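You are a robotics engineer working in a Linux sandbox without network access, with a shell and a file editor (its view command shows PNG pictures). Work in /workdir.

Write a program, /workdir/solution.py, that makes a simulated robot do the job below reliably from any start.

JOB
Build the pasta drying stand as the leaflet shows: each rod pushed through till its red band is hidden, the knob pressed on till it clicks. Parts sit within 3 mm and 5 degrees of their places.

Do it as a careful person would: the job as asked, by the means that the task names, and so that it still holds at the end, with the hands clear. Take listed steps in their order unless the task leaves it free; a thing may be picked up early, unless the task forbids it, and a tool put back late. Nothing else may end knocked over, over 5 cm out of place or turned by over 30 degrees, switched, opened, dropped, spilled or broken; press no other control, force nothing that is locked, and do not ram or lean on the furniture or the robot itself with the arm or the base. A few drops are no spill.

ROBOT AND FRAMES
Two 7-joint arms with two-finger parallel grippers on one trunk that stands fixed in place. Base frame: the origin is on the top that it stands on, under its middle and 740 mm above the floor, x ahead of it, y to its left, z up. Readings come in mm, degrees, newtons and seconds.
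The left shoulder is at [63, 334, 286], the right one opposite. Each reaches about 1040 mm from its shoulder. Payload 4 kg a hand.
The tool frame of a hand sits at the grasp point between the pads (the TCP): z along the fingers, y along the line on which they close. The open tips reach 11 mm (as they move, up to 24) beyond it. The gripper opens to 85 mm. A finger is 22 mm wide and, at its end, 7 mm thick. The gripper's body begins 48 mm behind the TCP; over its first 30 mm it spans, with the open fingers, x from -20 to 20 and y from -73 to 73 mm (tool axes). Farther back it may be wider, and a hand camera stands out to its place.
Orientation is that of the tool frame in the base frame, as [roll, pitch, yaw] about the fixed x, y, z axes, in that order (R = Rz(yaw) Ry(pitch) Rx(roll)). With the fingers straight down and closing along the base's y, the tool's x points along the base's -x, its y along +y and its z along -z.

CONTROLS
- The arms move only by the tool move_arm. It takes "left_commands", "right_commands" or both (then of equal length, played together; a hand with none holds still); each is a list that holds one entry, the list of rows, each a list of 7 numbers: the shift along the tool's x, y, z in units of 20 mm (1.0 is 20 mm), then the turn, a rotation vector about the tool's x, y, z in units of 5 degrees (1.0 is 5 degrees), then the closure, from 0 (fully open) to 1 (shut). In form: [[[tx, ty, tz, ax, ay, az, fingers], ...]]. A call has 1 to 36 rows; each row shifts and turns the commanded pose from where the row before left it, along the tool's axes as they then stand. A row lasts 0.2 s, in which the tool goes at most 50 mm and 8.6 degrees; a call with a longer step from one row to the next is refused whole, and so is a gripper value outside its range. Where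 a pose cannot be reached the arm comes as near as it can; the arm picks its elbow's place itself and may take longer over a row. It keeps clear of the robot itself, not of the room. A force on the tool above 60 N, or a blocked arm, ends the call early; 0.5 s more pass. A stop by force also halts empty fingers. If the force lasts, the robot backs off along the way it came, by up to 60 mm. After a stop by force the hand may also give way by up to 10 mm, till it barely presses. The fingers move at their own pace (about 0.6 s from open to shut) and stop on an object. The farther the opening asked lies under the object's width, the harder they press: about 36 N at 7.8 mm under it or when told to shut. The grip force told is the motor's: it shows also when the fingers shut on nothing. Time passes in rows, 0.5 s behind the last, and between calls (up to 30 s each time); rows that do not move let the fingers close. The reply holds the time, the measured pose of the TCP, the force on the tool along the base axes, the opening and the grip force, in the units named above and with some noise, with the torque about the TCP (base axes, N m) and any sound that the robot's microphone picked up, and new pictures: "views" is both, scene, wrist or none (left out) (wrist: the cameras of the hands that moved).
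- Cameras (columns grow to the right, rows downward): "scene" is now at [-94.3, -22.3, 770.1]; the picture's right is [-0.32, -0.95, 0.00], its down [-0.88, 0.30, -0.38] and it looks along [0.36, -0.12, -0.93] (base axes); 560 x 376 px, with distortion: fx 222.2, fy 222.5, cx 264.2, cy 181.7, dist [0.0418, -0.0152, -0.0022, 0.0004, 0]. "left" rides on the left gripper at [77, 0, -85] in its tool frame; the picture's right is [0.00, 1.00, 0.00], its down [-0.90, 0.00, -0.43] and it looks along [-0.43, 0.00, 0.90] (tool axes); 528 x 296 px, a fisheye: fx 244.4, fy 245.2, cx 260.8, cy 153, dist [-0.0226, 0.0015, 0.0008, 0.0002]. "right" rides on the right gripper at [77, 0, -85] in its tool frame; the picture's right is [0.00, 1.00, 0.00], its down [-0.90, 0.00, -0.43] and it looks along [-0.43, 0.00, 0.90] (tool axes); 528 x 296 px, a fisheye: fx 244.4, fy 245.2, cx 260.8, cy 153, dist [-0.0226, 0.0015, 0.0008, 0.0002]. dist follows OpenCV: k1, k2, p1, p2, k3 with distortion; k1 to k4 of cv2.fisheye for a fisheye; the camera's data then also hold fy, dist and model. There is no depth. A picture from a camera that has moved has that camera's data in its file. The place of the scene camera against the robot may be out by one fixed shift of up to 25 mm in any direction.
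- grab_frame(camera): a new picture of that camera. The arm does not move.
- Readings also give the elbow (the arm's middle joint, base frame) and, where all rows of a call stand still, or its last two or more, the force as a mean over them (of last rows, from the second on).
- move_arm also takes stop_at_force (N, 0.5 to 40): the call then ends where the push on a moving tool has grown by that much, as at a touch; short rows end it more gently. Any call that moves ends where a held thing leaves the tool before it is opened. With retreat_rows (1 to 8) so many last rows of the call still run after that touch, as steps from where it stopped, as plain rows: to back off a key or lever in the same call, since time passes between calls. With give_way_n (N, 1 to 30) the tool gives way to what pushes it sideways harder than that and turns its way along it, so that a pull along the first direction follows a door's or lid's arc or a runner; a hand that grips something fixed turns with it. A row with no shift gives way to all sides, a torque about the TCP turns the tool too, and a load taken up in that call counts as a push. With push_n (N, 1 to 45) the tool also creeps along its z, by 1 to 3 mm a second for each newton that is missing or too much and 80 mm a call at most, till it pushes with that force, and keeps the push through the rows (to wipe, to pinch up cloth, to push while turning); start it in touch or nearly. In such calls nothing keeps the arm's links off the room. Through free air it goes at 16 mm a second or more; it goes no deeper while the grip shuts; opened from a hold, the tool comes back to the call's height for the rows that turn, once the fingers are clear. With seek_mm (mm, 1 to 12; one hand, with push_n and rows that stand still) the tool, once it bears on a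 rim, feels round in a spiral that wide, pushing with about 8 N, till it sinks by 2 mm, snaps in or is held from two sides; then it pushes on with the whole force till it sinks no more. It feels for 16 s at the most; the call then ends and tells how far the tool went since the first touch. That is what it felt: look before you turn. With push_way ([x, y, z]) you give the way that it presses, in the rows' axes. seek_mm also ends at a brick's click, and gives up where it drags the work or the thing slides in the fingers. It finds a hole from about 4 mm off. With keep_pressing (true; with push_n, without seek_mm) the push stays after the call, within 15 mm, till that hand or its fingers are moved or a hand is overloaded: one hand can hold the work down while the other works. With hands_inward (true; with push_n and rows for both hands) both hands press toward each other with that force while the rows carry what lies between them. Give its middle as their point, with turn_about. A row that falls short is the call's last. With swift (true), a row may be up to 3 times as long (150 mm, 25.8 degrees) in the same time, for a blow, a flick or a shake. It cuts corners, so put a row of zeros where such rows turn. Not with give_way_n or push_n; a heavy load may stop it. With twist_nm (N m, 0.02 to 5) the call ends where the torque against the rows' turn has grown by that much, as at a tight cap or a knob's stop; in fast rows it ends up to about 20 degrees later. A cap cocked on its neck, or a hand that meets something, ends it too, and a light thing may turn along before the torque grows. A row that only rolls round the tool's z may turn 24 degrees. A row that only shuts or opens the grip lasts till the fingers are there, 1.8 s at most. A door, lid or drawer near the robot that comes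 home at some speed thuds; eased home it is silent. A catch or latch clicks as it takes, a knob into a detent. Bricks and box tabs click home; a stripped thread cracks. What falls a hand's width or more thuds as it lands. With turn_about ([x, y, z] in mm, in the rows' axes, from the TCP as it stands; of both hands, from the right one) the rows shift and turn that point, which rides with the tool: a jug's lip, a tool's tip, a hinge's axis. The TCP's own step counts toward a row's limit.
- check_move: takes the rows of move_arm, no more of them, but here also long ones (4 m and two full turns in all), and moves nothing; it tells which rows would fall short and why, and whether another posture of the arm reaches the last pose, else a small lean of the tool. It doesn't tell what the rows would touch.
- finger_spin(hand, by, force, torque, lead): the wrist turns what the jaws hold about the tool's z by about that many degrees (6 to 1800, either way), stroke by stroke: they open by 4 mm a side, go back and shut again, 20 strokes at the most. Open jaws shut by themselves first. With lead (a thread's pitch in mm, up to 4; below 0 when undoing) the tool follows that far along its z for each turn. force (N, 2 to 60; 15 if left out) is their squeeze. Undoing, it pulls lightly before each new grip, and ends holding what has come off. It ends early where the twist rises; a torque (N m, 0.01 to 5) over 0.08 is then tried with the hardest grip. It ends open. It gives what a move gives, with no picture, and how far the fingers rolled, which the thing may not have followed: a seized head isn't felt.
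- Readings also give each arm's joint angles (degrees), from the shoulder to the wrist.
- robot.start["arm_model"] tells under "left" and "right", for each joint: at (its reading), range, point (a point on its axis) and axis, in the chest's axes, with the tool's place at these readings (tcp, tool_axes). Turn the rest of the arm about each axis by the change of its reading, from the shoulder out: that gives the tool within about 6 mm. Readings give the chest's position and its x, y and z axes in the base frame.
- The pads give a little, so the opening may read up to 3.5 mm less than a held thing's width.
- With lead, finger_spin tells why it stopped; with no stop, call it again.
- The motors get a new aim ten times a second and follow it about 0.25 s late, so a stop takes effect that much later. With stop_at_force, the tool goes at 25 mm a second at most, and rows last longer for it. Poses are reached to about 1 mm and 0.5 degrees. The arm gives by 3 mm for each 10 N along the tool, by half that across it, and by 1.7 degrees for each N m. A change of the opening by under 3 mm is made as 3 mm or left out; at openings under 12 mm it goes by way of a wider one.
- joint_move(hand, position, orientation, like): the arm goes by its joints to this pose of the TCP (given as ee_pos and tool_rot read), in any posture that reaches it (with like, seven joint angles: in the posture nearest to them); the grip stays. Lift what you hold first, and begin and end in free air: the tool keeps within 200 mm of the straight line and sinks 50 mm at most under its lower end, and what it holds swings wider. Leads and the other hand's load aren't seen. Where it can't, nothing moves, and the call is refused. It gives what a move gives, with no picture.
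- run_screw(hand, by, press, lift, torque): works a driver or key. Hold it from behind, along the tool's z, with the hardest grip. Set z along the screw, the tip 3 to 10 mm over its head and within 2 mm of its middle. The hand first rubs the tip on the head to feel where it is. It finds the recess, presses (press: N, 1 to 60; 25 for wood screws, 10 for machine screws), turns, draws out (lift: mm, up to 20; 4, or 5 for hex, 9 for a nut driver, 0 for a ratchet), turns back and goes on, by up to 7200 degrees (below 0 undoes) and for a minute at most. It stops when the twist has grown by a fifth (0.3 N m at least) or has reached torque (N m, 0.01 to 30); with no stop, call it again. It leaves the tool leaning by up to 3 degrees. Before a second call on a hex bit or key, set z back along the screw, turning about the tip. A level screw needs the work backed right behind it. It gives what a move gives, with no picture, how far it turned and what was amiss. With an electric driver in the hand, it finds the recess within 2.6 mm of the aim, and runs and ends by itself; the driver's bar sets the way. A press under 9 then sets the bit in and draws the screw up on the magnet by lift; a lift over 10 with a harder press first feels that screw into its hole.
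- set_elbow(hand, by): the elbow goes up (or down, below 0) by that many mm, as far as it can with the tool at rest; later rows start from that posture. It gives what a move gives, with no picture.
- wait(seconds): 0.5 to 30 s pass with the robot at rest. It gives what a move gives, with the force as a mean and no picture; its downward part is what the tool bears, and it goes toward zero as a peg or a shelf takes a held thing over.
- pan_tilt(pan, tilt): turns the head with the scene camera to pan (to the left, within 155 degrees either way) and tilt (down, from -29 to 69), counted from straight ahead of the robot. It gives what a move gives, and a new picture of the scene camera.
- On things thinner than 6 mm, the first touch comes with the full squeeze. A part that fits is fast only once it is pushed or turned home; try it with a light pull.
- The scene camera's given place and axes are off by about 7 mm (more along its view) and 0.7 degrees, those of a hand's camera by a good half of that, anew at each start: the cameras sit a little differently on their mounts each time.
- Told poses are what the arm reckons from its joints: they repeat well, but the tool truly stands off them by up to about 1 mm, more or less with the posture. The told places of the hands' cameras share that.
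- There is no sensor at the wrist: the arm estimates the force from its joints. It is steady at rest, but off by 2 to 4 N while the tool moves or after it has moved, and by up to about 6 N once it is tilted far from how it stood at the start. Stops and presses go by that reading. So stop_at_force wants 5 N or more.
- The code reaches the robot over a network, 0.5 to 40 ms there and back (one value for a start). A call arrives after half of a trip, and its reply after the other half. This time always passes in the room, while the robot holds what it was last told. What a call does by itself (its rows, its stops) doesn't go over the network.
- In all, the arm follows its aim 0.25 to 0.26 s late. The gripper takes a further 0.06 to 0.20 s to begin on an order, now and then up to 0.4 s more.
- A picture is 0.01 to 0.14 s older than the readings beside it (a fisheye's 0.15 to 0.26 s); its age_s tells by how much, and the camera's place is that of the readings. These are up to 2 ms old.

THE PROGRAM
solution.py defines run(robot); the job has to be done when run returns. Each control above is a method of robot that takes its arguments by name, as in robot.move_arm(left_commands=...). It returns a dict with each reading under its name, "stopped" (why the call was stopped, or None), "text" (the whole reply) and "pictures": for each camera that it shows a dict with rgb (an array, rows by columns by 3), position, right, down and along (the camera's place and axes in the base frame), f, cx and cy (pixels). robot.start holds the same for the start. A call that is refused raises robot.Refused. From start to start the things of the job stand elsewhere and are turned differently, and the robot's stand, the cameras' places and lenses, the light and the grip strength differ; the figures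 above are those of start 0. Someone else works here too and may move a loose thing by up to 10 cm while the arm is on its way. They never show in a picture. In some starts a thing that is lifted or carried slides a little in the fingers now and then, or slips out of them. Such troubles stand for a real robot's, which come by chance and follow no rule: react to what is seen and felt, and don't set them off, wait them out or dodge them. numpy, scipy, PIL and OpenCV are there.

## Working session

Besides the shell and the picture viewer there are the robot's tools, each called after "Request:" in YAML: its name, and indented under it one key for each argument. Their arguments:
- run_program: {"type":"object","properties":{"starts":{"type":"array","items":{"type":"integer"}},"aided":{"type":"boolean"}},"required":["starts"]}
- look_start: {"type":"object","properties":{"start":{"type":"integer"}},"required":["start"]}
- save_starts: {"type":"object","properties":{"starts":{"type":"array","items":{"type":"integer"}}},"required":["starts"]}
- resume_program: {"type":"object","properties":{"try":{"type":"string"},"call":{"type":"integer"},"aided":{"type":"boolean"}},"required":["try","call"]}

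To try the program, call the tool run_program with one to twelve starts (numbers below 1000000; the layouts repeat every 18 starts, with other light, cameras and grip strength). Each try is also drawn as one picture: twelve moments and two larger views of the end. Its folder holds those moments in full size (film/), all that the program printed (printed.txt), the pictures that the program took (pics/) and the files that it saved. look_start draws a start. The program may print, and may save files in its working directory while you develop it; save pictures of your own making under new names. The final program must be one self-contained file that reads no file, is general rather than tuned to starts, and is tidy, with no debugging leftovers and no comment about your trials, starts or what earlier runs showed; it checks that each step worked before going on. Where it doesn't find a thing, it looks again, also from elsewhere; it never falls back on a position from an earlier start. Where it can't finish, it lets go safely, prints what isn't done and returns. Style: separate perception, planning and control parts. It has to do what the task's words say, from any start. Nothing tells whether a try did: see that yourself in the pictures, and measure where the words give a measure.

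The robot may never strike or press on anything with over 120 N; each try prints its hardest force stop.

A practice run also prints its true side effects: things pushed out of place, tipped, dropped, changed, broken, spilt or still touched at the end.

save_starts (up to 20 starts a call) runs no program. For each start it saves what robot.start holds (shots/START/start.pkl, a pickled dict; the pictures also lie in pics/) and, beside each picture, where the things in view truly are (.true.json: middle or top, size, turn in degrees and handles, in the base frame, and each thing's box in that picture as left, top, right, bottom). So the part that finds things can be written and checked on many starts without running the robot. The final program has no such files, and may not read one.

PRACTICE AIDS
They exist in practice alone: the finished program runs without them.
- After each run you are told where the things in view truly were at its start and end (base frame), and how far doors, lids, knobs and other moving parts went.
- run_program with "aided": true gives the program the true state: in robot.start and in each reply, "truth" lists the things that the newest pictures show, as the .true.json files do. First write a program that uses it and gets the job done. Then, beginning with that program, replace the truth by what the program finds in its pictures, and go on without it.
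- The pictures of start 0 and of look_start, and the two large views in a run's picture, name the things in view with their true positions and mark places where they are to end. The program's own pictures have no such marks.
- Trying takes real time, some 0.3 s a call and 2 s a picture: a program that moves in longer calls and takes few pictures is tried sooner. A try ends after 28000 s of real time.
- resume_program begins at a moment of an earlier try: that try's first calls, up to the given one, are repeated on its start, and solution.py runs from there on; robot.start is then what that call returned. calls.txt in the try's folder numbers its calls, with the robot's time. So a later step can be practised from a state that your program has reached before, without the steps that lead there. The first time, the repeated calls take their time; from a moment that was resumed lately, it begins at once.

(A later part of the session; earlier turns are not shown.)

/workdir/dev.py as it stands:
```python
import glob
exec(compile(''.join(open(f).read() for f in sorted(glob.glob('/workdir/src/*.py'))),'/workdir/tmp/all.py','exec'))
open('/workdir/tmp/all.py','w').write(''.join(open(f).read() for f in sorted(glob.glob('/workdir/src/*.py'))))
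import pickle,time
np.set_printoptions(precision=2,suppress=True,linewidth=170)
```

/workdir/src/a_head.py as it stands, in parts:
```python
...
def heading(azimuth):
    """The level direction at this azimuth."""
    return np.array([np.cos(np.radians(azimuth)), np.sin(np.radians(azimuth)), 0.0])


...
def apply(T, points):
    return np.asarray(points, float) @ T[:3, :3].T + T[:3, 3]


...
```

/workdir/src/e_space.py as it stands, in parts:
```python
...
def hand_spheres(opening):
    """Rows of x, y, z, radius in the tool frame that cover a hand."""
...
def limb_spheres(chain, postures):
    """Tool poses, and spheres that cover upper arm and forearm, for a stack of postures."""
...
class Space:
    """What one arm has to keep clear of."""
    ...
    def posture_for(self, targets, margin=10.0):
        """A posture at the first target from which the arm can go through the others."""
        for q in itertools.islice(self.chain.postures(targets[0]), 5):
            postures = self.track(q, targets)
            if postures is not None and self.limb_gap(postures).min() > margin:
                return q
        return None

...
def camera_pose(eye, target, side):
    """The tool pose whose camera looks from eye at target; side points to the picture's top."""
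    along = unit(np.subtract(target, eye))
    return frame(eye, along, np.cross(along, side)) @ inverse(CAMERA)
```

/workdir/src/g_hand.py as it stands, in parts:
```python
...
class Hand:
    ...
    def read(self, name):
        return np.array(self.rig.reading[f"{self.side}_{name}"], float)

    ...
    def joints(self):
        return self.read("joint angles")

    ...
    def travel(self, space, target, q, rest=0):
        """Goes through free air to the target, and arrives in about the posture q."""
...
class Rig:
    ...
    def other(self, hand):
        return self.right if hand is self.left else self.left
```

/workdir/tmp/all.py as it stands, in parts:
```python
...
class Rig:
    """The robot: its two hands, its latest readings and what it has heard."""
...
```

```bash
cd /workdir && cat src/d_kin.py src/e_space.py src/g_hand.py
```

```text
# =============================================================================
# Planning: kinematics
# =============================================================================

class Chain:
    """Forward and inverse kinematics of one arm."""

    def __init__(self, start, side):
        model = start["arm_model"][side]
        chest = pose(start["chest position"], np.array(start["chest axes"]).T)
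        self.limits = np.array(model["range"], float)
        self.points = apply(chest, model["point"])
        self.axes = unit(np.array(model["axis"]) @ chest[:3, :3].T)
        self.tool = chest @ pose(model["tcp"], np.array(model["tool_axes"]).T)
        upright = self.forward(-np.array(model["at"], float))
        self.tool, self.points, self.axes = upright
        self.tool = frame(self.tool[:3, 3], self.tool[:3, 2], self.tool[:3, 0])
        self.shoulder = np.array([*self.points[0, :2], self.points[1, 2]])
        heights = [*self.points[[1, 3, 5], 2], self.tool[2, 3]]
        self.upper_arm, self.forearm, self.hand = np.diff(heights)
        self.signs = np.sign(self.axes[:, 1] + self.axes[:, 2])

    def forward(self, q):
        """Tool pose, joint points and joint axes; q may be a stack of postures."""
        q = np.asarray(q, float)
        stack = np.radians(q.reshape(-1, 7))
        turns = Rotation.from_rotvec((stack[..., None] * self.axes).reshape(-1, 3))
        turns = turns.as_matrix().reshape(-1, 7, 3, 3)
        links = np.tile(np.eye(4), (len(stack), 7, 1, 1))
        links[..., :3, :3] = turns
        links[..., :3, 3] = self.points - np.einsum("njab,jb->nja", turns, self.points)
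        for j in range(1, 7):
            links[:, j] = links[:, j - 1] @ links[:, j]
        points = np.einsum("njab,jb->nja", links[..., :3, :3], self.points) + links[..., :3, 3]
        axes = np.einsum("njab,jb->nja", links[..., :3, :3], self.axes)
        result = links[:, 6] @ self.tool, points, axes
        return tuple(r[0] for r in result) if q.ndim == 1 else result

    def follow(self, q, target):
        """The posture near q that reaches the target, or None."""
        q = np.array(q, float)
        for _ in range(25):
            tool, points, axes = self.forward(q)
            error = np.r_[(target[:3, 3] - tool[:3, 3]) / 300,
                          np.radians(rotation_vector(target[:3, :3] @ tool[:3, :3].T))]
            if np.linalg.norm(error) < 5e-4:
                return q
            J = np.vstack([np.cross(axes, tool[:3, 3] - points).T / 300, axes.T])
            step = np.degrees(J.T @ np.linalg.solve(J @ J.T + 2e-4 * np.eye(6), error))
            q += step * min(1.0, 15 / np.abs(step).max())
        return None

    def room(self, q):
        """How far the nearest joint is from its end."""
        return float(np.minimum(q - self.limits[:, 0], self.limits[:, 1] - q).min())

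    def postures(self, target):
        """Elbow-up postures that reach the target, the most relaxed first."""
        line = target[:3, 3] - self.hand * target[:3, 2] - self.shoulder
        reach, a, b = np.linalg.norm(line), self.upper_arm, self.forearm
        if not 245 < reach < a + b - 12:
            return
        line = line / reach
        up = unit(Z - line * line[2])
        lift = np.arccos((a * a + reach * reach - b * b) / (2 * a * reach))
        guesses = []
        for swivel in (0, 15, -15, 30, -30, 45, -45):
            upper = np.cos(lift) * line + np.sin(lift) * rotation(line * swivel) @ up
            fore = unit(line * reach - upper * a)
            hinge = unit(np.cross(upper, fore))
            elbow = np.column_stack([np.cross(hinge, upper), hinge, upper])
            wrist = np.column_stack([np.cross(hinge, fore), hinge, fore])
            bend = np.degrees(np.arccos(upper @ fore))
            rest = wrist.T @ target[:3, :3] @ self.tool[:3, :3].T
            for flips in itertools.product((1, -1), repeat=2):
                q = self.signs * np.r_[zyz(elbow, flips[0]), bend, zyz(rest, flips[1])]
                if self.room(q) > 0 and max(abs(q[2]), abs(q[4])) < 125:
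                    cost = (abs(swivel) + 0.25 * (abs(q[2]) + abs(q[4]))
                            + 2 * max(0, 25 - self.room(q)))
                    guesses.append((cost, q))
        for _, guess in sorted(guesses, key=lambda g: g[0]):
            q = self.follow(guess, target)
            if q is not None and self.room(q) > 3:
                yield q


def zyz(matrix, flip):
    """Euler angles about z, y, z; flip is the sign of the middle one."""
    return np.degrees([np.arctan2(flip * matrix[1, 2], flip * matrix[0, 2]),
                       flip * np.arccos(np.clip(matrix[2, 2], -1, 1)),
                       np.arctan2(flip * matrix[2, 1], -flip * matrix[2, 0])])


# =============================================================================
# Planning: clearances and paths
# =============================================================================

CAMERA = frame([77, 0, -85], [-0.43, 0, 0.903], Y)     # in the tool frame
OPEN = 85.0
MAST = [(-10, 0, 0, -10, 0, 40, 60), (-70, 0, 105, 45, 0, 105, 36),
        (-10, 0, 60, -160, 0, 700, 30), (-160, 0, 750, -120, 0, 760, 95)]
TALL = 285.0            # height assumed for anything upright that isn't a part


def finger_reach(opening):
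    """How far the finger tips stand beyond the TCP."""
    return float(np.interp(opening, [0, 25, 38, 51, 70, 85], [24.3, 23.8, 22.6, 20.8, 16.4, 11]))


def hand_spheres(opening):
    """Rows of x, y, z, radius in the tool frame that cover a hand."""
    half, tip = opening / 2, finger_reach(opening)
    finger = [(x, half + 3.5, tip - back, 4) for x in (-7, 0, 7) for back in (4, 12)]
    finger += [(x, half + 8, tip - 26, 8) for x in (-4, 4)]
    finger += [(0, half + 12, tip - 44, 13), (0, 30 + 0.55 * half, -56, 19)]
    spheres = finger + [(x, -y, z, r) for x, y, z, r in finger]
    spheres += [(0, 0, -70, 24), (0, 22, -88, 30), (0, -22, -88, 30), (0, 0, -115, 42)]
    spheres += [(0, 0, z, 47) for z in (-160, -205, -255, -305)]
    spheres += [(84, y, -100, 22) for y in (-10, 10)] + [(55, 0, -120, 24)]
    return np.array(spheres, float)


def spheres_along(capsules, spacing=1.0):
    """Rows of x, y, z, radius that fill these capsules."""
    rows = []
    for capsule in np.asarray(capsules, float).reshape(-1, 7):
        start, end, radius = capsule[:3], capsule[3:6], capsule[6]
        count = 1 + int(np.ceil(np.linalg.norm(end - start) / (spacing * radius + 8)))
        rows += [(*point, radius) for point in np.linspace(start, end, count)]
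    return np.array(rows).reshape(-1, 4)


def limb_spheres(chain, postures):
    """Tool poses, and spheres that cover upper arm and forearm, for a stack of postures."""
    tools, points, _ = chain.forward(postures)
    shoulder, elbow, wrist = points[:, 1, None], points[:, 3, None], points[:, 5, None]
    share = np.linspace(0.2, 1, 6)[None, :, None]
    centres = np.concatenate([shoulder + share * (elbow - shoulder),
                              elbow + share * (wrist - elbow)], axis=1)
    return tools, centres, np.repeat([56.0, 48.0], 6)


class Space:
    """What one arm has to keep clear of."""

    def __init__(self, chain, capsules, tall_distance, opening, load=()):
        self.chain = chain
        self.capsules = np.array([*MAST, *capsules], float)
        self.column = np.array([[*chain.shoulder[:2], 0, *chain.shoulder, 56]])
        self.tall_distance = tall_distance
        self.carried = np.vstack([hand_spheres(opening), spheres_along(load)])

    def gaps(self, centres, radii, capsules):
        apart = segment_distances(centres, capsules[:, :3], capsules[:, 3:6]) - capsules[:, 6]
        return apart.min(-1) - radii

    def room_gaps(self, centres, radii):
        beside = self.tall_distance(centres) - radii
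        above = centres[..., 2] - radii - TALL
        return np.minimum(self.gaps(centres, radii, self.capsules), np.maximum(beside, above))

    def hand_gap(self, tools, table=True):
        """Clearance of the hand and its load at each tool pose."""
        tools = np.reshape(tools, (-1, 4, 4))
        radii = self.carried[:, 3]
        centres = self.carried[:, :3] @ tools[:, :3, :3].transpose(0, 2, 1) + tools[:, None, :3, 3]
        gaps = np.minimum(self.room_gaps(centres, radii), self.gaps(centres, radii, self.column))
        height = centres[..., 2] - radii
        return np.minimum(gaps, height if table else np.where(radii > 10, height, np.inf)).min(1)

    def limb_gap(self, postures):
        _, centres, radii = limb_spheres(self.chain, np.reshape(postures, (-1, 7)))
        return np.minimum(self.room_gaps(centres, radii), centres[..., 2] - radii).min(1)

    def gap(self, postures):
        postures = np.reshape(postures, (-1, 7))
        return np.minimum(self.hand_gap(self.chain.forward(postures)[0]), self.limb_gap(postures))

    def track(self, q, targets):
        """The postures along straight moves through the targets, or None."""
        postures, here = [], self.chain.forward(q)[0]
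        for target in targets:
            far, turn = separation(here, target)
            steps = 1 + int(max(far / 40, turn / 10))
            for step in range(1, steps + 1):
                q = self.chain.follow(q, between(here, target, step / steps))
                if q is None or self.chain.room(q) < 1.5:
                    return None
                postures.append(q)
            here = target
        return np.array(postures)

    def posture_for(self, targets, margin=10.0):
        """A posture at the first target from which the arm can go through the others."""
        for q in itertools.islice(self.chain.postures(targets[0]), 5):
            postures = self.track(q, targets)
            if postures is not None and self.limb_gap(postures).min() > margin:
                return q
        return None

    def path(self, start, goal):
        """Postures that lead from start to goal on straight lines of the joints, or None."""
        ends = np.array([start, goal])
        end_gaps = self.gap(ends)
        end_tools = self.chain.forward(ends)[0]

        def free(a, b, margin):
            line = np.linspace(a, b, 2 + int(np.abs(a - b).max() / 2.5))
            tools = self.chain.forward(line)[0]
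            needed = np.full(len(line), margin)
            for tool, gap in zip(end_tools, end_gaps):
                away = np.linalg.norm(tools[:, :3, 3] - tool[:3, 3], axis=1)
                needed = np.minimum(needed, gap - 4 + 0.15 * away)
            return bool(np.all(self.gap(line) > needed))

        if free(start, goal, 30.0):
            return [start, goal]
        nodes = [start, goal, *self.stations(start, goal)]
        for margin in (30.0, 12.0):
            route = shortest_route(np.array(nodes), lambda a, b: free(a, b, margin))
            if route:
                return route
        return None

    def stations(self, start, goal):
        """Postures in free air that a path may lead through."""
        stations = []
        for q in (start, goal):
            tool = self.chain.forward(q)[0]
            outward = unit((tool[:3, 3] - self.chain.shoulder) * [1, 1, 0])
            for offset in (90 * Z, 200 * Z, 330 * Z, -110 * tool[:3, 2], 120 * outward + 60 * Z,
                           120 * outward + 220 * Z, 110 * (Z - tool[:3, 2])):
                stations.append(self.chain.follow(q, shifted(tool, offset)))
        inward = -np.sign(self.chain.shoulder[1])
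        for azimuth, reach, height in itertools.product((-35, 0, 35), (330, 520), (200, 430)):
            ahead = heading(inward * azimuth)
            place = self.chain.shoulder * [1, 1, 0] + reach * ahead + height * Z
            q = next(self.chain.postures(frame(place, -Z, ahead)), None)
            if q is not None:
                stations += [np.r_[q[:6], roll] for roll in np.linspace(start[6], goal[6], 3)]
        return [q for q in stations
                if q is not None and self.chain.room(q) > 2 and self.gap(q)[0] > 12]


def joint_distance(a, b):
    return np.linalg.norm((a - b) * [1, 1, 0.7, 1, 0.5, 0.7, 0.5], axis=-1)


def shortest_route(nodes, free):
    """The shortest chain of free edges from node 0 to node 1; edges are checked as needed."""
    lengths = joint_distance(nodes[:, None], nodes[None]) + 8
    checked = set()
    for _ in range(400):
        distances, previous = csgraph.dijkstra(lengths, indices=0, return_predecessors=True)
        if not np.isfinite(distances[1]):
            return None
        route = [1]
        while route[0] != 0:
            route.insert(0, previous[route[0]])
        for a, b in itertools.pairwise(route):
            if (a, b) not in checked:
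                checked.add((a, b))
                if not free(nodes[a], nodes[b]):
                    lengths[a, b] = lengths[b, a] = np.inf
                    break
        else:
            return [nodes[i] for i in route]
    return None


def camera_pose(eye, target, side):
    """The tool pose whose camera looks from eye at target; side points to the picture's top."""
    along = unit(np.subtract(target, eye))
    return frame(eye, along, np.cross(along, side)) @ inverse(CAMERA)


# =============================================================================
# Control: one arm
# =============================================================================

class Trouble(Exception):
    """A step did not work as planned."""


class Hand:
    """One arm with its gripper and camera."""

    def __init__(self, rig, side):
        self.rig, self.side = rig, side
        self.chain = Chain(rig.reading, side)
        self.aim = self.pose                # the pose that the arm was last told
        self.closure = 0.0
        self.mount = np.eye(4)              # where the camera truly sits, from its told place
        self.part = None                    # the part that it holds
        self.hold = None                    # that part's pose in the tool frame

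    def read(self, name):
        return np.array(self.rig.reading[f"{self.side}_{name}"], float)

    @property
    def pose(self):
        axes = Rotation.from_euler("xyz", self.read("tool_rot"), degrees=True).as_matrix()
        return pose(self.read("ee_pos"), axes)

    @property
    def joints(self):
        return self.read("joint angles")

    @property
    def opening(self):
        return float(self.read("gripper_width"))

    @property
    def force(self):
        return self.read("ft_force")

    def picture(self):
        return View(self.rig.robot.grab_frame(camera=self.side)["pictures"][self.side], self.mount)

    def play(self, poses, rest=0, **options):
        """Goes through the poses, one a row.  Returns why it stopped early, or None."""
        poses = [*poses, *[poses[-1] if len(poses) else self.aim] * rest]
        start = self.aim
        for first in range(0, len(poses), 36):
            batch = [self.aim, *poses[first:first + 36]]
            steps = [inverse(a) @ b for a, b in itertools.pairwise(batch)]
            rows = [[*(step[:3, 3] / 20).tolist(), *(rotation_vector(step[:3, :3]) / 5).tolist(),
                     self.closure] for step in steps]
            reply = self.rig.call("move_arm", **{f"{self.side}_commands": [rows]}, **options)
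            self.aim = batch[-1]
            far, turn = separation(self.aim, self.pose)
            if reply["stopped"] or far > 12 or turn > 5 or "push_n" in options:
                self.aim = self.pose
                return reply["stopped"] or ("fell short" if "push_n" not in options else None)
        if separation(start, self.aim)[0] > 30 and np.linalg.norm(self.force) < 5:
            self.aim = between(self.aim, self.pose, 0.25)
        return None

    def slide(self, *targets, speed=150.0, rest=0, **options):
        """Straight moves of the tool; speed is in mm a second."""
        poses, here = [], self.aim
        for target in targets:
            far, turn = separation(here, target)
            count = 1 + int(max(far / (0.2 * speed), turn / min(8.0, 0.08 * speed)))
            poses += [between(here, target, (i + 1) / count) for i in range(count)]
            here = target
        return self.play(poses, rest, **options)

    def set_opening(self, opening, rest=3):
        self.closure = float(np.clip(1 - opening / OPEN, 0, 1))
        self.play([], rest)

    def take_posture(self, target, q):
        angles = Rotation.from_matrix(target[:3, :3]).as_euler("xyz", degrees=True)
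        try:
            reply = self.rig.call("joint_move", hand=self.side, position=target[:3, 3].tolist(),
                                  orientation=angles.tolist(), like=q.tolist())
        except self.rig.robot.Refused:
            return False
        self.aim = self.pose if reply["stopped"] else target
        return not reply["stopped"]

    def travel(self, space, target, q, rest=0):
        """Goes through free air to the target, and arrives in about the posture q."""
        route = space.path(self.joints, q)
        if route is None:
            raise Trouble(f"the {self.side} arm has no free path")
        poses = []
        here = self.joints
        for station in route[1:]:
            last = station is route[-1]
            begin = poses[-1] if poses else self.aim
            end = target if last else self.chain.forward(station)[0]
            leg = self.rows_along(here, station, begin, end)
            postures = space.track(here, leg)
            if postures is not None and space.limb_gap(postures).min() > 8:
                poses, here = poses + leg, postures[-1]
                continue
            if self.play(poses) or not self.take_posture(end, station):
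                raise Trouble(f"the {self.side} arm was stopped on its way")
            poses, here = [], self.joints
        drifted = np.abs(here - q).max() > 22
        if self.play(poses, 0 if drifted else rest):
            raise Trouble(f"the {self.side} arm was stopped on its way")
        if np.abs(self.joints - q).max() > 22:
            self.take_posture(target, q)
            self.play([], rest)
        elif drifted:
            self.play([], rest)

    def rows_along(self, q0, q1, begin, end):
        """Tool poses, a row apart, along a straight line of the joints; eased at both ends."""
        share = np.linspace(0, 1, 41)
        tools = self.chain.forward(q0 + share[:, None] * (q1 - q0))[0]
        costs = [max(far / 44, turn / 7.6) for far, turn in map(separation, tools, tools[1:])]
        progress = np.r_[0, np.cumsum(costs)]
        count = int(np.ceil(progress[-1])) + 1
        sizes = np.ones(count)
        sizes[[0, -1]] = 0.5
        marks = np.interp(np.cumsum(sizes) / sizes.sum() * progress[-1], progress, share)
        marks[-1] = 1.0
        first, last = inverse(tools[0]) @ begin, inverse(tools[-1]) @ end
        tools = self.chain.forward(q0 + marks[:, None] * (q1 - q0))[0]
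        return [tool @ between(first, last, mark) for tool, mark in zip(tools, marks)]


class Rig:
    """The robot: its two hands, its latest readings and what it has heard."""

    def __init__(self, robot):
        self.robot, self.reading = robot, robot.start
        self.clicks = 0
        self.left, self.right = Hand(self, "left"), Hand(self, "right")

    def call(self, control, **arguments):
        self.reading = getattr(self.robot, control)(**arguments)
        self.clicks += "click" in self.reading["text"].lower()
        return self.reading

    def other(self, hand):
        return self.right if hand is self.left else self.left
```

```bash
cd /workdir && cat lib0.py meas.py m2.py mont.py; ls runs/008_start10 runs/008_start10/pics; cat runs/008_start10/printed.txt; python3 -c "
import json
print(json.dumps(json.load(open('shots/0/pics/000_scene.true.json')))[:3000])"; ls shots/0 shots/0/pics
```

```text
import numpy as np, pickle
from scipy.spatial.transform import Rotation as Rot
def rpy2R(a): return Rot.from_euler('xyz',a,degrees=True).as_matrix()
def R2rpy(R): return Rot.from_matrix(R).as_euler('xyz',degrees=True)
def unit(v): v=np.asarray(v,float); return v/np.linalg.norm(v)
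def rv(v): return Rot.from_rotvec(v).as_matrix()
def frame_zx(z,x):
    z=unit(z); x=np.asarray(x,float); x=unit(x-z*(x@z)); return np.column_stack([x,np.cross(z,x),z])
CAM=np.array([77.,0,-85]); ALONG=unit([-0.43,0,0.903]); DOWN=unit([-0.903,0,-0.43])
def cam_pose(eye,target,down):
    al=unit(np.subtract(target,eye)); d=np.asarray(down,float); d=unit(d-al*(d@al))
    Rw=np.column_stack([np.cross(d,al),d,al]); Rt=np.column_stack([np.cross(DOWN,ALONG),DOWN,ALONG])
    R=Rw@Rt.T
    return np.asarray(eye,float)-R@CAM,R
class Kin:
    def __init__(s,start,hand):
        m=start['arm_model'][hand]; C=np.array(start['chest axes']).T; c=np.array(start['chest position'])
        s.q0=np.radians(m['at']); s.rng=np.radians(m['range']); s.P=np.array(m['point'])@C.T+c; s.A=np.array(m['axis'])@C.T
        s.A/=np.linalg.norm(s.A,axis=1)[:,None]
        s.t=C@np.array(m['tcp'])+c; s.R=C@np.array(m['tool_axes']).T
    def fk(s,q):
        R=np.eye(3); t=np.zeros(3); P=[];A=[]
        for i in range(7):
            p=R@s.P[i]+t; a=R@s.A[i]; P.append(p);A.append(a)
            Q=rv(a*(q[i]-s.q0[i])); R=Q@R; t=Q@(t-p)+p
        return R@s.t+t,R@s.R,np.array(P),np.array(A)
    def ik(s,p,R,q,n=60):
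        q=q.copy()
        for i in range(n):
            t,Q,P,A=s.fk(q); e=np.r_[(p-t)/300,Rot.from_matrix(R@Q.T).as_rotvec()]
            if np.linalg.norm(e)<1e-4: return q,True
            J=np.vstack([np.cross(A,t-P).T/300,A.T]); d=J.T@np.linalg.solve(J@J.T+1e-3*np.eye(6),e)
            d*=min(1,0.3/np.abs(d).max()); q=np.clip(q+d,s.rng[:,0],s.rng[:,1])
        return q,False
class Bot:
    def __init__(s,robot):
        s.r=robot; s.last=robot.start; s.grip={'left':0.,'right':0.}; s.n=0
    def pose(s,h): return np.array(s.last[h+'_ee_pos']),rpy2R(s.last[h+'_tool_rot'])
    def q(s,h): return s.last[h+'_joint angles']
    def rows(s,h,wps,step=45,turn=8,grip=None):
        p,R=s.pose(h); rows=[]
        if grip is not None: s.grip[h]=grip
        for p1,R1 in wps:
            p1=np.asarray(p1,float); w=Rot.from_matrix(R.T@R1).as_rotvec()
            n=max(1,int(np.ceil(max(np.linalg.norm(p1-p)/step,np.degrees(np.linalg.norm(w))/turn))))
            d=(p1-p)/n
            for i in range(n):
                rows.append([*(R.T@d/20),*(np.degrees(w/n)/5),s.grip[h]]); R=R@rv(w/n)
            p=p1
        return [[float(x) for x in r] for r in rows]
    def go(s,h,p,R,views='none',step=45,turn=8,grip=None,still=0,**k):
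        rows=s.rows(h,[(p,R)],step,turn,grip)+[[0,0,0,0,0,0,s.grip[h]]]*still
        while rows:
            r,rows=rows[:36],rows[36:]
            s.last=s.r.move_arm(**{h+'_commands':[r]},views='none' if rows else views,**k)
            if s.last['stopped']: break
        P,Q=s.pose(h)
        print('go',h,np.round(p,1),'err',np.round(P-p,1),np.degrees(Rot.from_matrix(Q@R.T).as_rotvec()).round(1),s.last['stopped'],s.q(h),s.last[h+'_ft_force'],s.last[h+'_gripper_width'])
        return s.last
    def jm(s,h,p,R,like=None):
        k={} if like is None else {'like':[float(x) for x in like]}
        s.last=s.r.joint_move(hand=h,position=[float(x) for x in p],orientation=[float(x) for x in R2rpy(R)],**k)
        print('jm',h,s.last['text'])
        return s.last
def down(yaw):
    a=np.radians(yaw); return frame_zx([0,0,-1],[np.cos(a),np.sin(a),0])
import numpy as np, pickle, cv2
from scipy.optimize import least_squares
from scipy.ndimage import map_coordinates
from lib0 import *
class View:
    def __init__(s,pic):
        s.rgb=pic['rgb']; s.C0=np.array(pic['position'],float)
        M=np.column_stack([pic['right'],pic['down'],pic['along']]); u,_,v=np.linalg.svd(M); s.R0=u@v
        s.f=np.array([pic['f'],pic['fy']]); s.c=np.array([pic['cx'],pic['cy']]); s.k=pic['dist']; s.set(np.zeros(9))
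    def set(s,m):
        s.C=s.C0+s.R0@m[:3]; s.R=s.R0@rv(np.radians(m[3:6])); s.ff=s.f*(1+m[6]/100); s.cc=s.c+m[7:9]
    def proj(s,P):
        X=(P-s.C)@s.R; r=np.hypot(X[:,0],X[:,1])+1e-9; t=np.arctan2(r,X[:,2]); t2=t*t; k=s.k
        d=t*(1+t2*(k[0]+t2*(k[1]+t2*(k[2]+t2*k[3]))))
        return X[:,:2]*(d/r)[:,None]*s.ff+s.cc
def seg(a,b,n,out,ch=0):
    a=np.array(a,float);b=np.array(b,float);t=(np.arange(n)+.7)/(n+.4)
    return a+t[:,None]*(b-a),np.tile(unit(b-a),(n,1)),np.tile(out,(n,1)).astype(float),np.full(n,ch)
def search(v,P,T,O,ch,rad):
    u=v.proj(P); t=v.proj(P+T*.1)-u; t/=np.linalg.norm(t,axis=1)[:,None]; n=np.c_[t[:,1],-t[:,0]]
    n*=np.sign(((v.proj(P+O*.1)-u)*n).sum(1))[:,None]
    s=np.arange(-rad-2,rad+2.01,.25); 
    prof=0
    for dt in (-1,0,1):
        X=u[:,None]+s[None,:,None]*n[:,None]+dt*t[:,None]
        prof=prof+np.stack([map_coordinates(v.rgb[:,:,c].astype(np.float32),[X[...,1],X[...,0]],order=1,mode='nearest') for c in range(3)],-1)/3
    I=np.where(ch[:,None]==1,prof[...,1],prof[...,0])
    from scipy.ndimage import gaussian_filter1d
    g=-gaussian_filter1d(I,2.5,axis=1,order=1)*4
    k=g[:,8:-8].argmax(1)+8; i=np.arange(len(k)); a,b,c=g[i,k-1],g[i,k],g[i,k+1]
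    off=s[k]+.25*np.clip(.5*(a-c)/(a-2*b+c-1e-9),-1,1)
    outc=prof[i,np.minimum(k+8,len(s)-1)]; inc=prof[i,k-8]
    ok=(b>15)&(k>8)&(k<len(s)-9)&(u[:,0]>4)&(u[:,0]<523)&(u[:,1]>4)&(u[:,1]<291)&(np.linalg.norm(u-v.c,axis=1)<245)
    ok&=(inc[:,0]>140)&(inc[:,0]>inc[:,2]+15)
    ok&=np.where(ch==0,outc[:,1]>outc[:,2]+6,True)
    return u+off[:,None]*n,n,ok
def prism_edges(prof,hw,eye,n=5):
    """silhouette edges of a profile (x,z; counter-clockwise) drawn out along y"""
    E=[];m=len(prof); N=[];F=[]
    for i in range(m):
        a,b=prof[i],prof[(i+1)%m]; nn=unit([b[1]-a[1],0,a[0]-b[0]]); N.append(nn); F.append(nn@(eye-[a[0],0,a[1]])>0)
    for i in range(m):
        a,b=prof[i],prof[(i+1)%m]; L=np.hypot(b[0]-a[0],b[1]-a[1])
        for sy in (-1,1):
            fs=sy*eye[1]>hw
            E.append((seg([a[0],sy*hw,a[1]],[b[0],sy*hw,b[1]],CNT.setdefault((id(prof.__class__),m,i,round(L/8)),max(2,int(L/6))) if 0 else NS[i],N[i]+[0,sy,0]),fs!=F[i]))
        E.append((seg([a[0],-hw,a[1]],[a[0],hw,a[1]],8,N[i]+N[i-1]),F[i]!=F[i-1] and np.cross(N[i-1],N[i])[1]<0))
    return E
def bar(d,eye,upper):
    global NS
    L,W,H,bx,bz,nw,nz,ma,mb=d
    if upper: prof=[(-L,0),(-nw,0),(-nw,nz),(nw,nz),(nw,0),(L,0),(L,bz),(bx,H),(-bx,H),(-L,bz)]; NS=[16,2,8,2,16,3,4,36,4,3]
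    else: prof=[(-L,0),(L,0),(L,bz),(bx,H),(nw,H),(nw,nz),(-nw,nz),(-nw,H),(-bx,H),(-L,bz)]; NS=[36,3,4,14,2,8,2,14,4,3]
    E=prism_edges(prof,W,eye)
    z=H if upper else nz; a,b=(mb,ma) if upper else (ma,mb)
    for s in (-1,1):
        E.append((seg([s*a,-b*.8,z],[s*a,b*.8,z],8,[-s,0,0],2),True)); E.append((seg([-a*.8,s*b,z],[a*.8,s*b,z],8,[0,-s,0],2),True))
    return E
def cylsil(r,z0,z1,eye,n,ch=0):
    D=np.hypot(eye[0],eye[1]); a0=np.arctan2(eye[1],eye[0]); E=[]
    for s in (-1,1):
        a=a0+s*np.arccos(r/D); o=np.array([np.cos(a),np.sin(a),0]); E.append((seg(o*r+[0,0,z0],o*r+[0,0,z1],n,o,ch),True))
    return E
def rim(r,z,sgn,eye,n=24):
    a=np.arange(n)*2*np.pi/n; o=np.c_[np.cos(a),np.sin(a),0*a]; P=o*r+[0,0,z]
    vis=(((eye-P)*o).sum(1)>0)!=(sgn*(eye[2]-z)>0)
    return [((P,np.c_[-o[:,1],o[:,0],0*a],o+[0,0,sgn],np.zeros(n,int)),vis&(np.abs(unit(eye[:2])@o[:,:2].T)>.3))]
def post(d,eye):
    global NS
    r,Hh,ta,tb,tl,pr,pl,hr,z0,dz,da,a0=d
    E=cylsil(r,3,Hh-3,eye,40)+rim(r,Hh,1,eye)+rim(r,0,-1,eye)+cylsil(pr,Hh+2,Hh+8,eye,4)
    NS=[8,8,0,8]; e=prism_edges([(-ta,-tl),(ta,-tl),(ta,-1),(-ta,-1)],tb,eye); E+=[x for x in e if len(x[0][0])]
    E.append((seg([-1,0,Hh+pl],[1,0,Hh+pl],2,[0,0,1]),abs(eye[2]-Hh)<40 and abs(eye[0])<abs(eye[1])))
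    t=np.arange(16)*np.pi/8
    for i in range(9):
        for s in (0,180):
            a=np.radians(a0+da*(i-4)+s); ax=np.array([np.cos(a),np.sin(a),0]); la=np.array([-ax[1],ax[0],0])
            def pt(t): y=hr*np.cos(t); return np.sqrt(r*r-y*y)[:,None]*ax+y[:,None]*la+(z0+dz*(i-4)+hr*np.sin(t))[:,None]*[0,0,1]
            P=pt(t); T=pt(t+.01)-P; T/=np.linalg.norm(T,axis=1)[:,None]; c=ax*r+[0,0,z0+dz*(i-4)]
            nn=P*[1,1,0]/r; O=c-P; O-=nn*(O*nn).sum(1)[:,None]
            E.append(((P,T,O,np.full(16,2)),unit(eye-c)@ax>.6))
    return E
def rod(d,eye):
    r,L,b=d
    E=cylsil(r,-L+8,L-8,eye,40)
    a0=np.arctan2(eye[1],eye[0])
    for s in (-1,1):
        for a in a0+np.array([-.6,-.3,0,.3,.6]):
            o=np.array([np.cos(a),np.sin(a),0]); E.append((((o*r+[0,0,s*b])[None],np.array([[-o[1],o[0],0]]),np.array([[0,0,-s*1.]]),np.array([1])),True))
    return E
def cat(E):
    return [np.concatenate([e[0][k] for e in E]) for k in range(4)]+[np.concatenate([np.broadcast_to(e[1],len(e[0][0])) for e in E])]
def Rz(a): return rv([0,0,np.radians(a)])
from meas import *
import sys
log=pickle.load(open('runs/005_start2/log.pkl','rb'))
V=[(h,View(g['pictures'][h])) for h,g in log[:24]]
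RP=np.array([[0,0,-1],[1,0,0],[0,-1,0.]])  # columns: x->+y, y->-z, z->-x
p0=dict(ml=np.zeros(9),mr=np.zeros(9),bias=np.zeros(2),
 ub=np.array([216,62,170.]),lb=np.array([248,-190,75.]),po=np.array([462,162,27,0,0.,0]),vw=np.zeros(24*6),rod=np.array([440,-312,67.]),
 du=np.array([130,25,30,110,21,25.5,15,12.3,7.3]),dl=np.array([130,25,30,110,21,25.5,15,12.3,7.3]),
 dp=np.array([19,297.5,12,7,28,5,17.5,6.3,202,20,20,90.]),dr=np.array([6,150,19.]))
keys=list(p0); sz=np.cumsum([0]+[len(p0[k]) for k in keys]); x0=np.concatenate([p0[k] for k in keys])
sig=np.full(len(x0),3.); 
for o in (0,9): sig[o+3:o+6]=.5; sig[o+6:o+9]=float(sys.argv[1])
def S(k): i=keys.index(k); return sig[sz[i]:sz[i+1]]
S('du')[:3]=.01;S('dl')[:3]=.01;S('dp')[0]=.01;S('dp')[5]=.3;S('dr')[:2]=.01;S('vw')[:]=np.tile([.5,.5,.5,.1,.1,.1],24)
S('po')[5]=5
def setv(p):
    for i,(h,v) in enumerate(V): v.set(p['m'+h[0]]+np.r_[p['vw'][6*i:6*i+6],0,0,0])
un=lambda x:{k:x[sz[i]:sz[i+1]] for i,k in enumerate(keys)}
def objs(p):
    return [(Rz(p['ub'][2]),np.r_[p['ub'][:2],0],lambda e:bar(p['du'],e,True)),(Rz(p['lb'][2]),np.r_[p['lb'][:2],0],lambda e:bar(p['dl'],e,False)),
     (rv(np.radians([0,p['po'][3],p['po'][4]]))@RP@Rz(p['po'][5]),p['po'][:3],lambda e:post(p['dp'],e)),
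     (Rz(p['rod'][2])@RP,np.r_[p['rod'][:2],6],lambda e:rod(p['dr'],e))]
x=x0.copy()
for it,rad in enumerate([9,7,5,3,2,2]):
    p=un(x); M=[]; setv(p)
    for vi,(h,v) in enumerate(V):
        for oi,(R,t,fn) in enumerate(objs(p)):
            eye=R.T@(v.C-t); P,T,O,ch,vis=cat(fn(eye)); W=P@R.T+t
            u,n,ok=search(v,W,T@R.T,O@R.T,ch,rad); ok&=vis&(np.linalg.norm(W-v.C,axis=1)<330)
            if ok.sum()>5: M.append((vi,oi,eye,ok,u[ok],n[ok],ch[ok]))
    cache={}
    def res(x):
        p=un(x); ob=objs(p); out=[]
        setv(p)
        for j,(vi,oi,eye,ok,u,n,ch) in enumerate(M):
            R,t,fn=ob[oi]; key=(j,p[['du','dl','dp','dr'][oi]].tobytes())
            if key not in cache: cache[key]=cat(fn(eye))[0][ok]
            out.append((((V[vi][1].proj(cache[key]@R.T+t)-u)*n).sum(1)+p['bias'][int(V[vi][0]=='right')])/.3)
        return np.concatenate(out+[(x-x0)/sig])
    for k in range(2):
        r=res(x); J=np.array([(res(x+1e-3*e)-r)/1e-3 for e in np.eye(len(x))]).T; d=np.zeros(len(x))
        for _ in range(10):
            w=1/(1+((r+J@d)/(rad*.8))**2); w[-len(x):]=1; d=-np.linalg.solve(J.T@(J*w[:,None]),J.T@(w*r))
        x=x+d
    r=res(x); print(it,len(r),np.median(np.abs(r))*.3)
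np.set_printoptions(precision=2,suppress=True,linewidth=150)
for k,v in un(x).items(): print(k,v if k!='vw' else '')
vw=un(x)['vw'].reshape(-1,6)
for i,(h,v) in enumerate(V): print(i,v.R0@vw[i,:3],v.R0@vw[i,3:])
pickle.dump(un(x),open('tmp/m1.pkl','wb'))
p=un(x); o=0
for vi,oi,eye,ok,u,n,ch in M:
    print((vi,oi),round(float(np.median(np.abs(r[o:o+len(u)])))*.3,2),end='; '); o+=len(u)
for vi,(h,v) in enumerate(V):
    S=4; im=cv2.resize(v.rgb[:,:,::-1],None,fx=S,fy=S,interpolation=cv2.INTER_CUBIC)
    for R,t,fn in objs(p):
        P,T,O,ch,vis=cat(fn(R.T@(v.C-t)))
        for a in v.proj(P[vis]@R.T+t): cv2.circle(im,tuple(((a+.5)*S-.5).round().astype(int)),1,(255,0,0),-1)
    cv2.imwrite(f'tmp/v{vi}.png',im)
import sys,cv2,numpy as np
out,cols,scale=sys.argv[1],int(sys.argv[2]),float(sys.argv[3])
ims=[]
for f in sys.argv[4:]:
    im=cv2.imread(f); im=cv2.resize(im,None,fx=scale,fy=scale,interpolation=cv2.INTER_CUBIC)
    cv2.putText(im,f.split('/')[-1][:-4],(3,14),0,0.5,(0,255,255),1); ims.append(im)
h=max(i.shape[0] for i in ims); w=max(i.shape[1] for i in ims)
ims=[np.pad(i,((0,h-i.shape[0]),(0,w-i.shape[1]),(0,0))) for i in ims]
while len(ims)%cols: ims.append(np.zeros_like(ims[0]))
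cv2.imwrite(out,np.vstack([np.hstack(ims[i:i+cols]) for i in range(0,len(ims),cols)]))
runs/008_start10:
calls.txt
film
film.png
log.pkl
pics
printed.txt
solution.py

runs/008_start10/pics:
000_left.json
000_left.png
000_right.json
000_right.png
000_scene.json
000_scene.png
002_left.json
002_left.png
005_left.json
005_left.png
007_left.json
007_left.png
012_right.json
012_right.png
017_right.json
017_right.png
022_right.json
022_right.png
left [ 24.  18.   0.  88. -16. 102. 148.] [ 22.  18.  -3.  88. -15. 102. 148.] 2.5 [0.1 0.1]
left [-20.  -2.   0. 117. -21.  79. 115.] [ -1.  -2.  18. 117. -20.  79. 115.] 3.8 [0.5 0.2]
left [ 23.  -6.   0. 113.   3.  66. -24.] [ 11.  -6. -11. 113.   2.  66. -22.] 4.4 [0.7 0. ]
right [ -31.   21.    0.   83.   16.  102. -147.] [ -30.   21.    2.   83.   16.  102. -146.] 4.2 [0.5 0.2]
right [  30.    8.    0.  104.   11.   86. -121.] [  27.    8.   -3.  104.   12.   86. -121.] 6.6 [0.5 0.2]
right [-27.  -5.   0. 111.  -3.  68.  28.] [-26.  -5.   0. 111.  -3.  68.  28.] 7.0 [0.3 0.2]
{"time_s": 0.0, "things": [{"name": "lower foot bar", "centre": [212.0, -261.0, 15.0], "size": [260.0, 50.0, 30.0], "yaw": 124.0, "tilt": 0, "foot_top_z": [0.0, 30.0], "box": [266, 144, 315, 201]}, {"name": "upper foot bar", "centre": [192.0, -4.0, 15.0], "size": [260.0, 50.0, 30.0], "yaw": -40.0, "tilt": 0, "foot_top_z": [0.0, 30.0], "box": [205, 163, 248, 231]}, {"name": "drilled post", "centre": [319.0, 162.0, 27.0], "size": [38.0, 38.0, 343.0], "yaw": 90.0, "tilt": 90, "foot_top_z": [6.0, 48.0], "box": [163, 137, 189, 220]}, {"name": "drying rod", "centre": [325.0, -657.0, 18.0], "size": [300.0, 12.0, 12.0], "yaw": 180.0, "tilt": 5, "foot_top_z": [11.0, 25.0]}, {"name": "drying rod", "centre": [246.0, -760.0, 6.0], "size": [300.0, 12.0, 12.0], "yaw": 156.0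, "tilt": 0, "foot_top_z": [0.0, 12.0], "box": [394, 103, 407, 164]}, {"name": "drying rod", "centre": [325.0, -598.0, 18.0], "size": [300.0, 12.0, 12.0], "yaw": 180.0, "tilt": 5, "foot_top_z": [11.0, 25.0], "box": [340, 97, 362, 136]}, {"name": "drying rod", "centre": [325.0, -569.0, 18.0], "size": [300.0, 12.0, 12.0], "yaw": 180.0, "tilt": 5, "foot_top_z": [11.0, 25.0], "box": [334, 99, 361, 146]}, {"name": "drying rod", "centre": [325.0, -541.0, 18.0], "size": [300.0, 12.0, 12.0], "yaw": 180.0, "tilt": 5, "foot_top_z": [11.0, 25.0], "box": [328, 101, 358, 149]}, {"name": "drying rod", "centre": [325.0, -512.0, 18.0], "size": [300.0, 12.0, 12.0], "yaw": 180.0, "tilt": 5, "foot_top_z": [11.0, 25.0], "box": [322, 103, 351, 151]}, {"name": "drying rod", "centre": [325.0, -483.0, 18.0], "size": [300.0, 12.0, 12.0], "yaw": 180.0, "tilt": 5, "foot_top_z": [11.0, 25.0], "box": [316, 104, 344, 152]}, {"name": "drying rod", "centre": [325.0, -454.0, 18.0], "size": [300.0, 12.0, 12.0], "yaw": 180.0, "tilt": 5, "foot_top_z": [11.0, 25.0], "box": [310, 105, 337, 154]}, {"name": "drying rod", "centre": [423.0, -293.0, 6.0], "size": [300.0, 12.0, 12.0], "yaw": -65.0, "tilt": 0, "foot_top_z": [0.0, 12.0], "box": [253, 107, 305, 149]}, {"name": "acorn knob", "centre": [409.0, 70.0, 17.0], "size": [34.0, 34.0, 42.0], "yaw": 48.0, "tilt": 90, "foot_top_z": [0.0, 34.0], "box": [189, 146, 201, 155]}]}
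shots/0:
pics
start.pkl

shots/0/pics:
000_left.json
000_left.png
000_left.true.json
000_right.json
000_right.png
000_right.true.json
000_scene.json
000_scene.png
000_scene.true.json
```

View /workdir/start0/pics/000_scene.png

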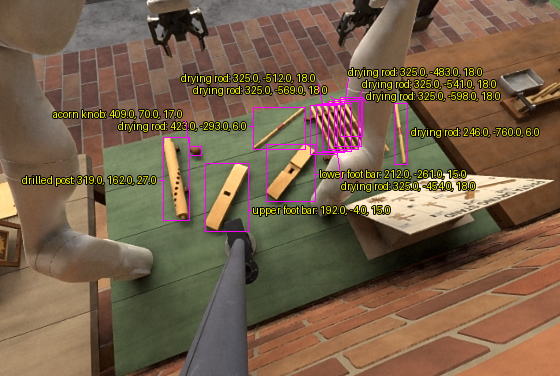

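```bash
cd /workdir && python3 mont.py tmp/s008.png 3 1 runs/008_start10/pics/00[257]_left.png runs/008_start10/pics/0[12]*_right.png
```

```text
(no output)
```

View /workdir/tmp/s008.png

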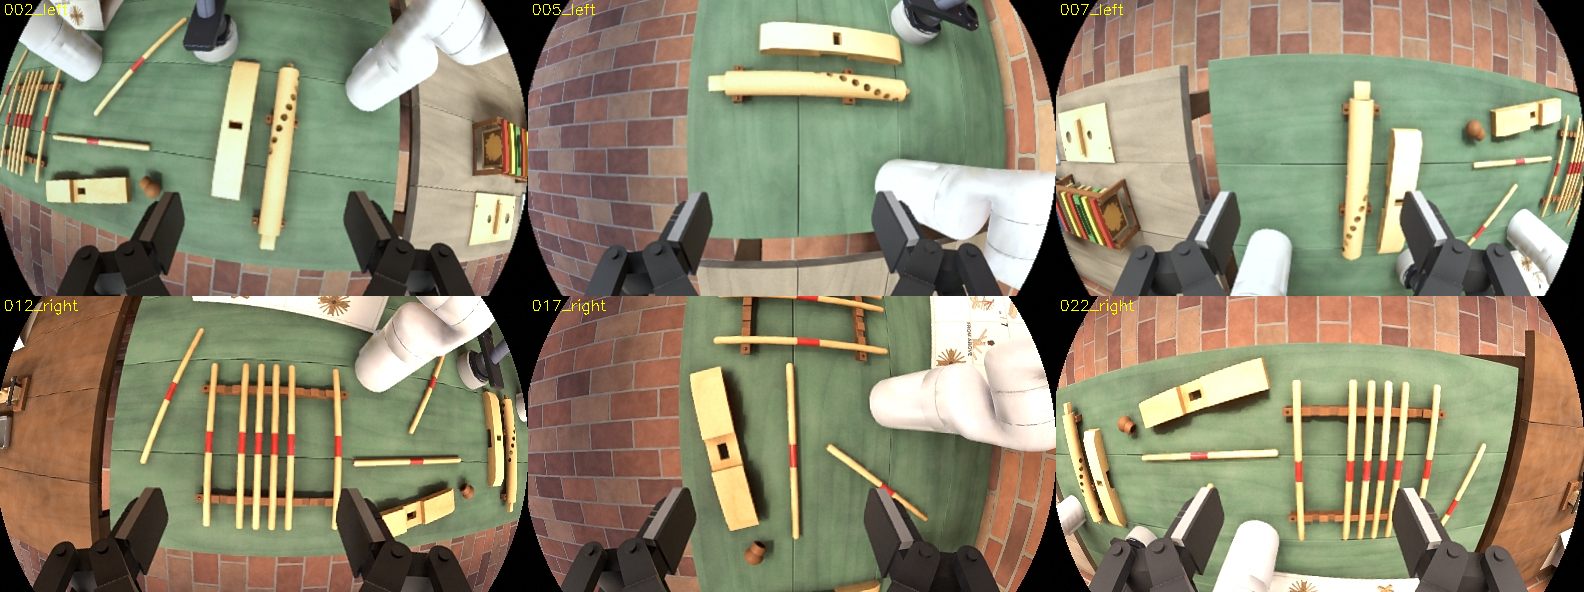

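```bash
cd /workdir && cat > solution.py <<'EOF'
exec(open('/workdir/dev.py').read())
def run(robot):
    rig=Rig(robot); log=[]
    def space(h):
        o=rig.other(h); T,c,r=limb_spheres(o.chain,o.joints[None]); hs=hand_spheres(85)
        caps=[(*p,*p,x) for p,x in zip(c[0],r)]+[(*p,*p,x) for p,x in zip(apply(o.pose,hs[:,:3]),hs[:,3])]
        return Space(h.chain,caps,lambda c:np.maximum(c[...,0]-80,0),85)
    L,R=rig.left,rig.right
    for h,eye,tg,yaw in [(L,(270,130,450),(220,130,0),-172),(L,(300,260,400),(260,270,0),-90),(L,(400,230,400),(270,230,0),0),
                         (R,(270,-570,450),(230,-570,0),-178),(R,(330,-300,400),(260,-250,0),-90),(R,(400,-450,400),(260,-450,0),0)]:
        T=camera_pose(eye,tg,heading(yaw)); s=space(h); q=s.posture_for([T]); t=rig.reading['time']
        h.travel(s,T,q,rest=2); g=robot.grab_frame(camera=h.side); log.append((h.side,g['pictures'][h.side],{k:v for k,v in rig.reading.items() if k!='pictures'},g.get('truth')))
    pickle.dump(log,open('log.pkl','wb'))
EOF
```

```text
(no output)
```

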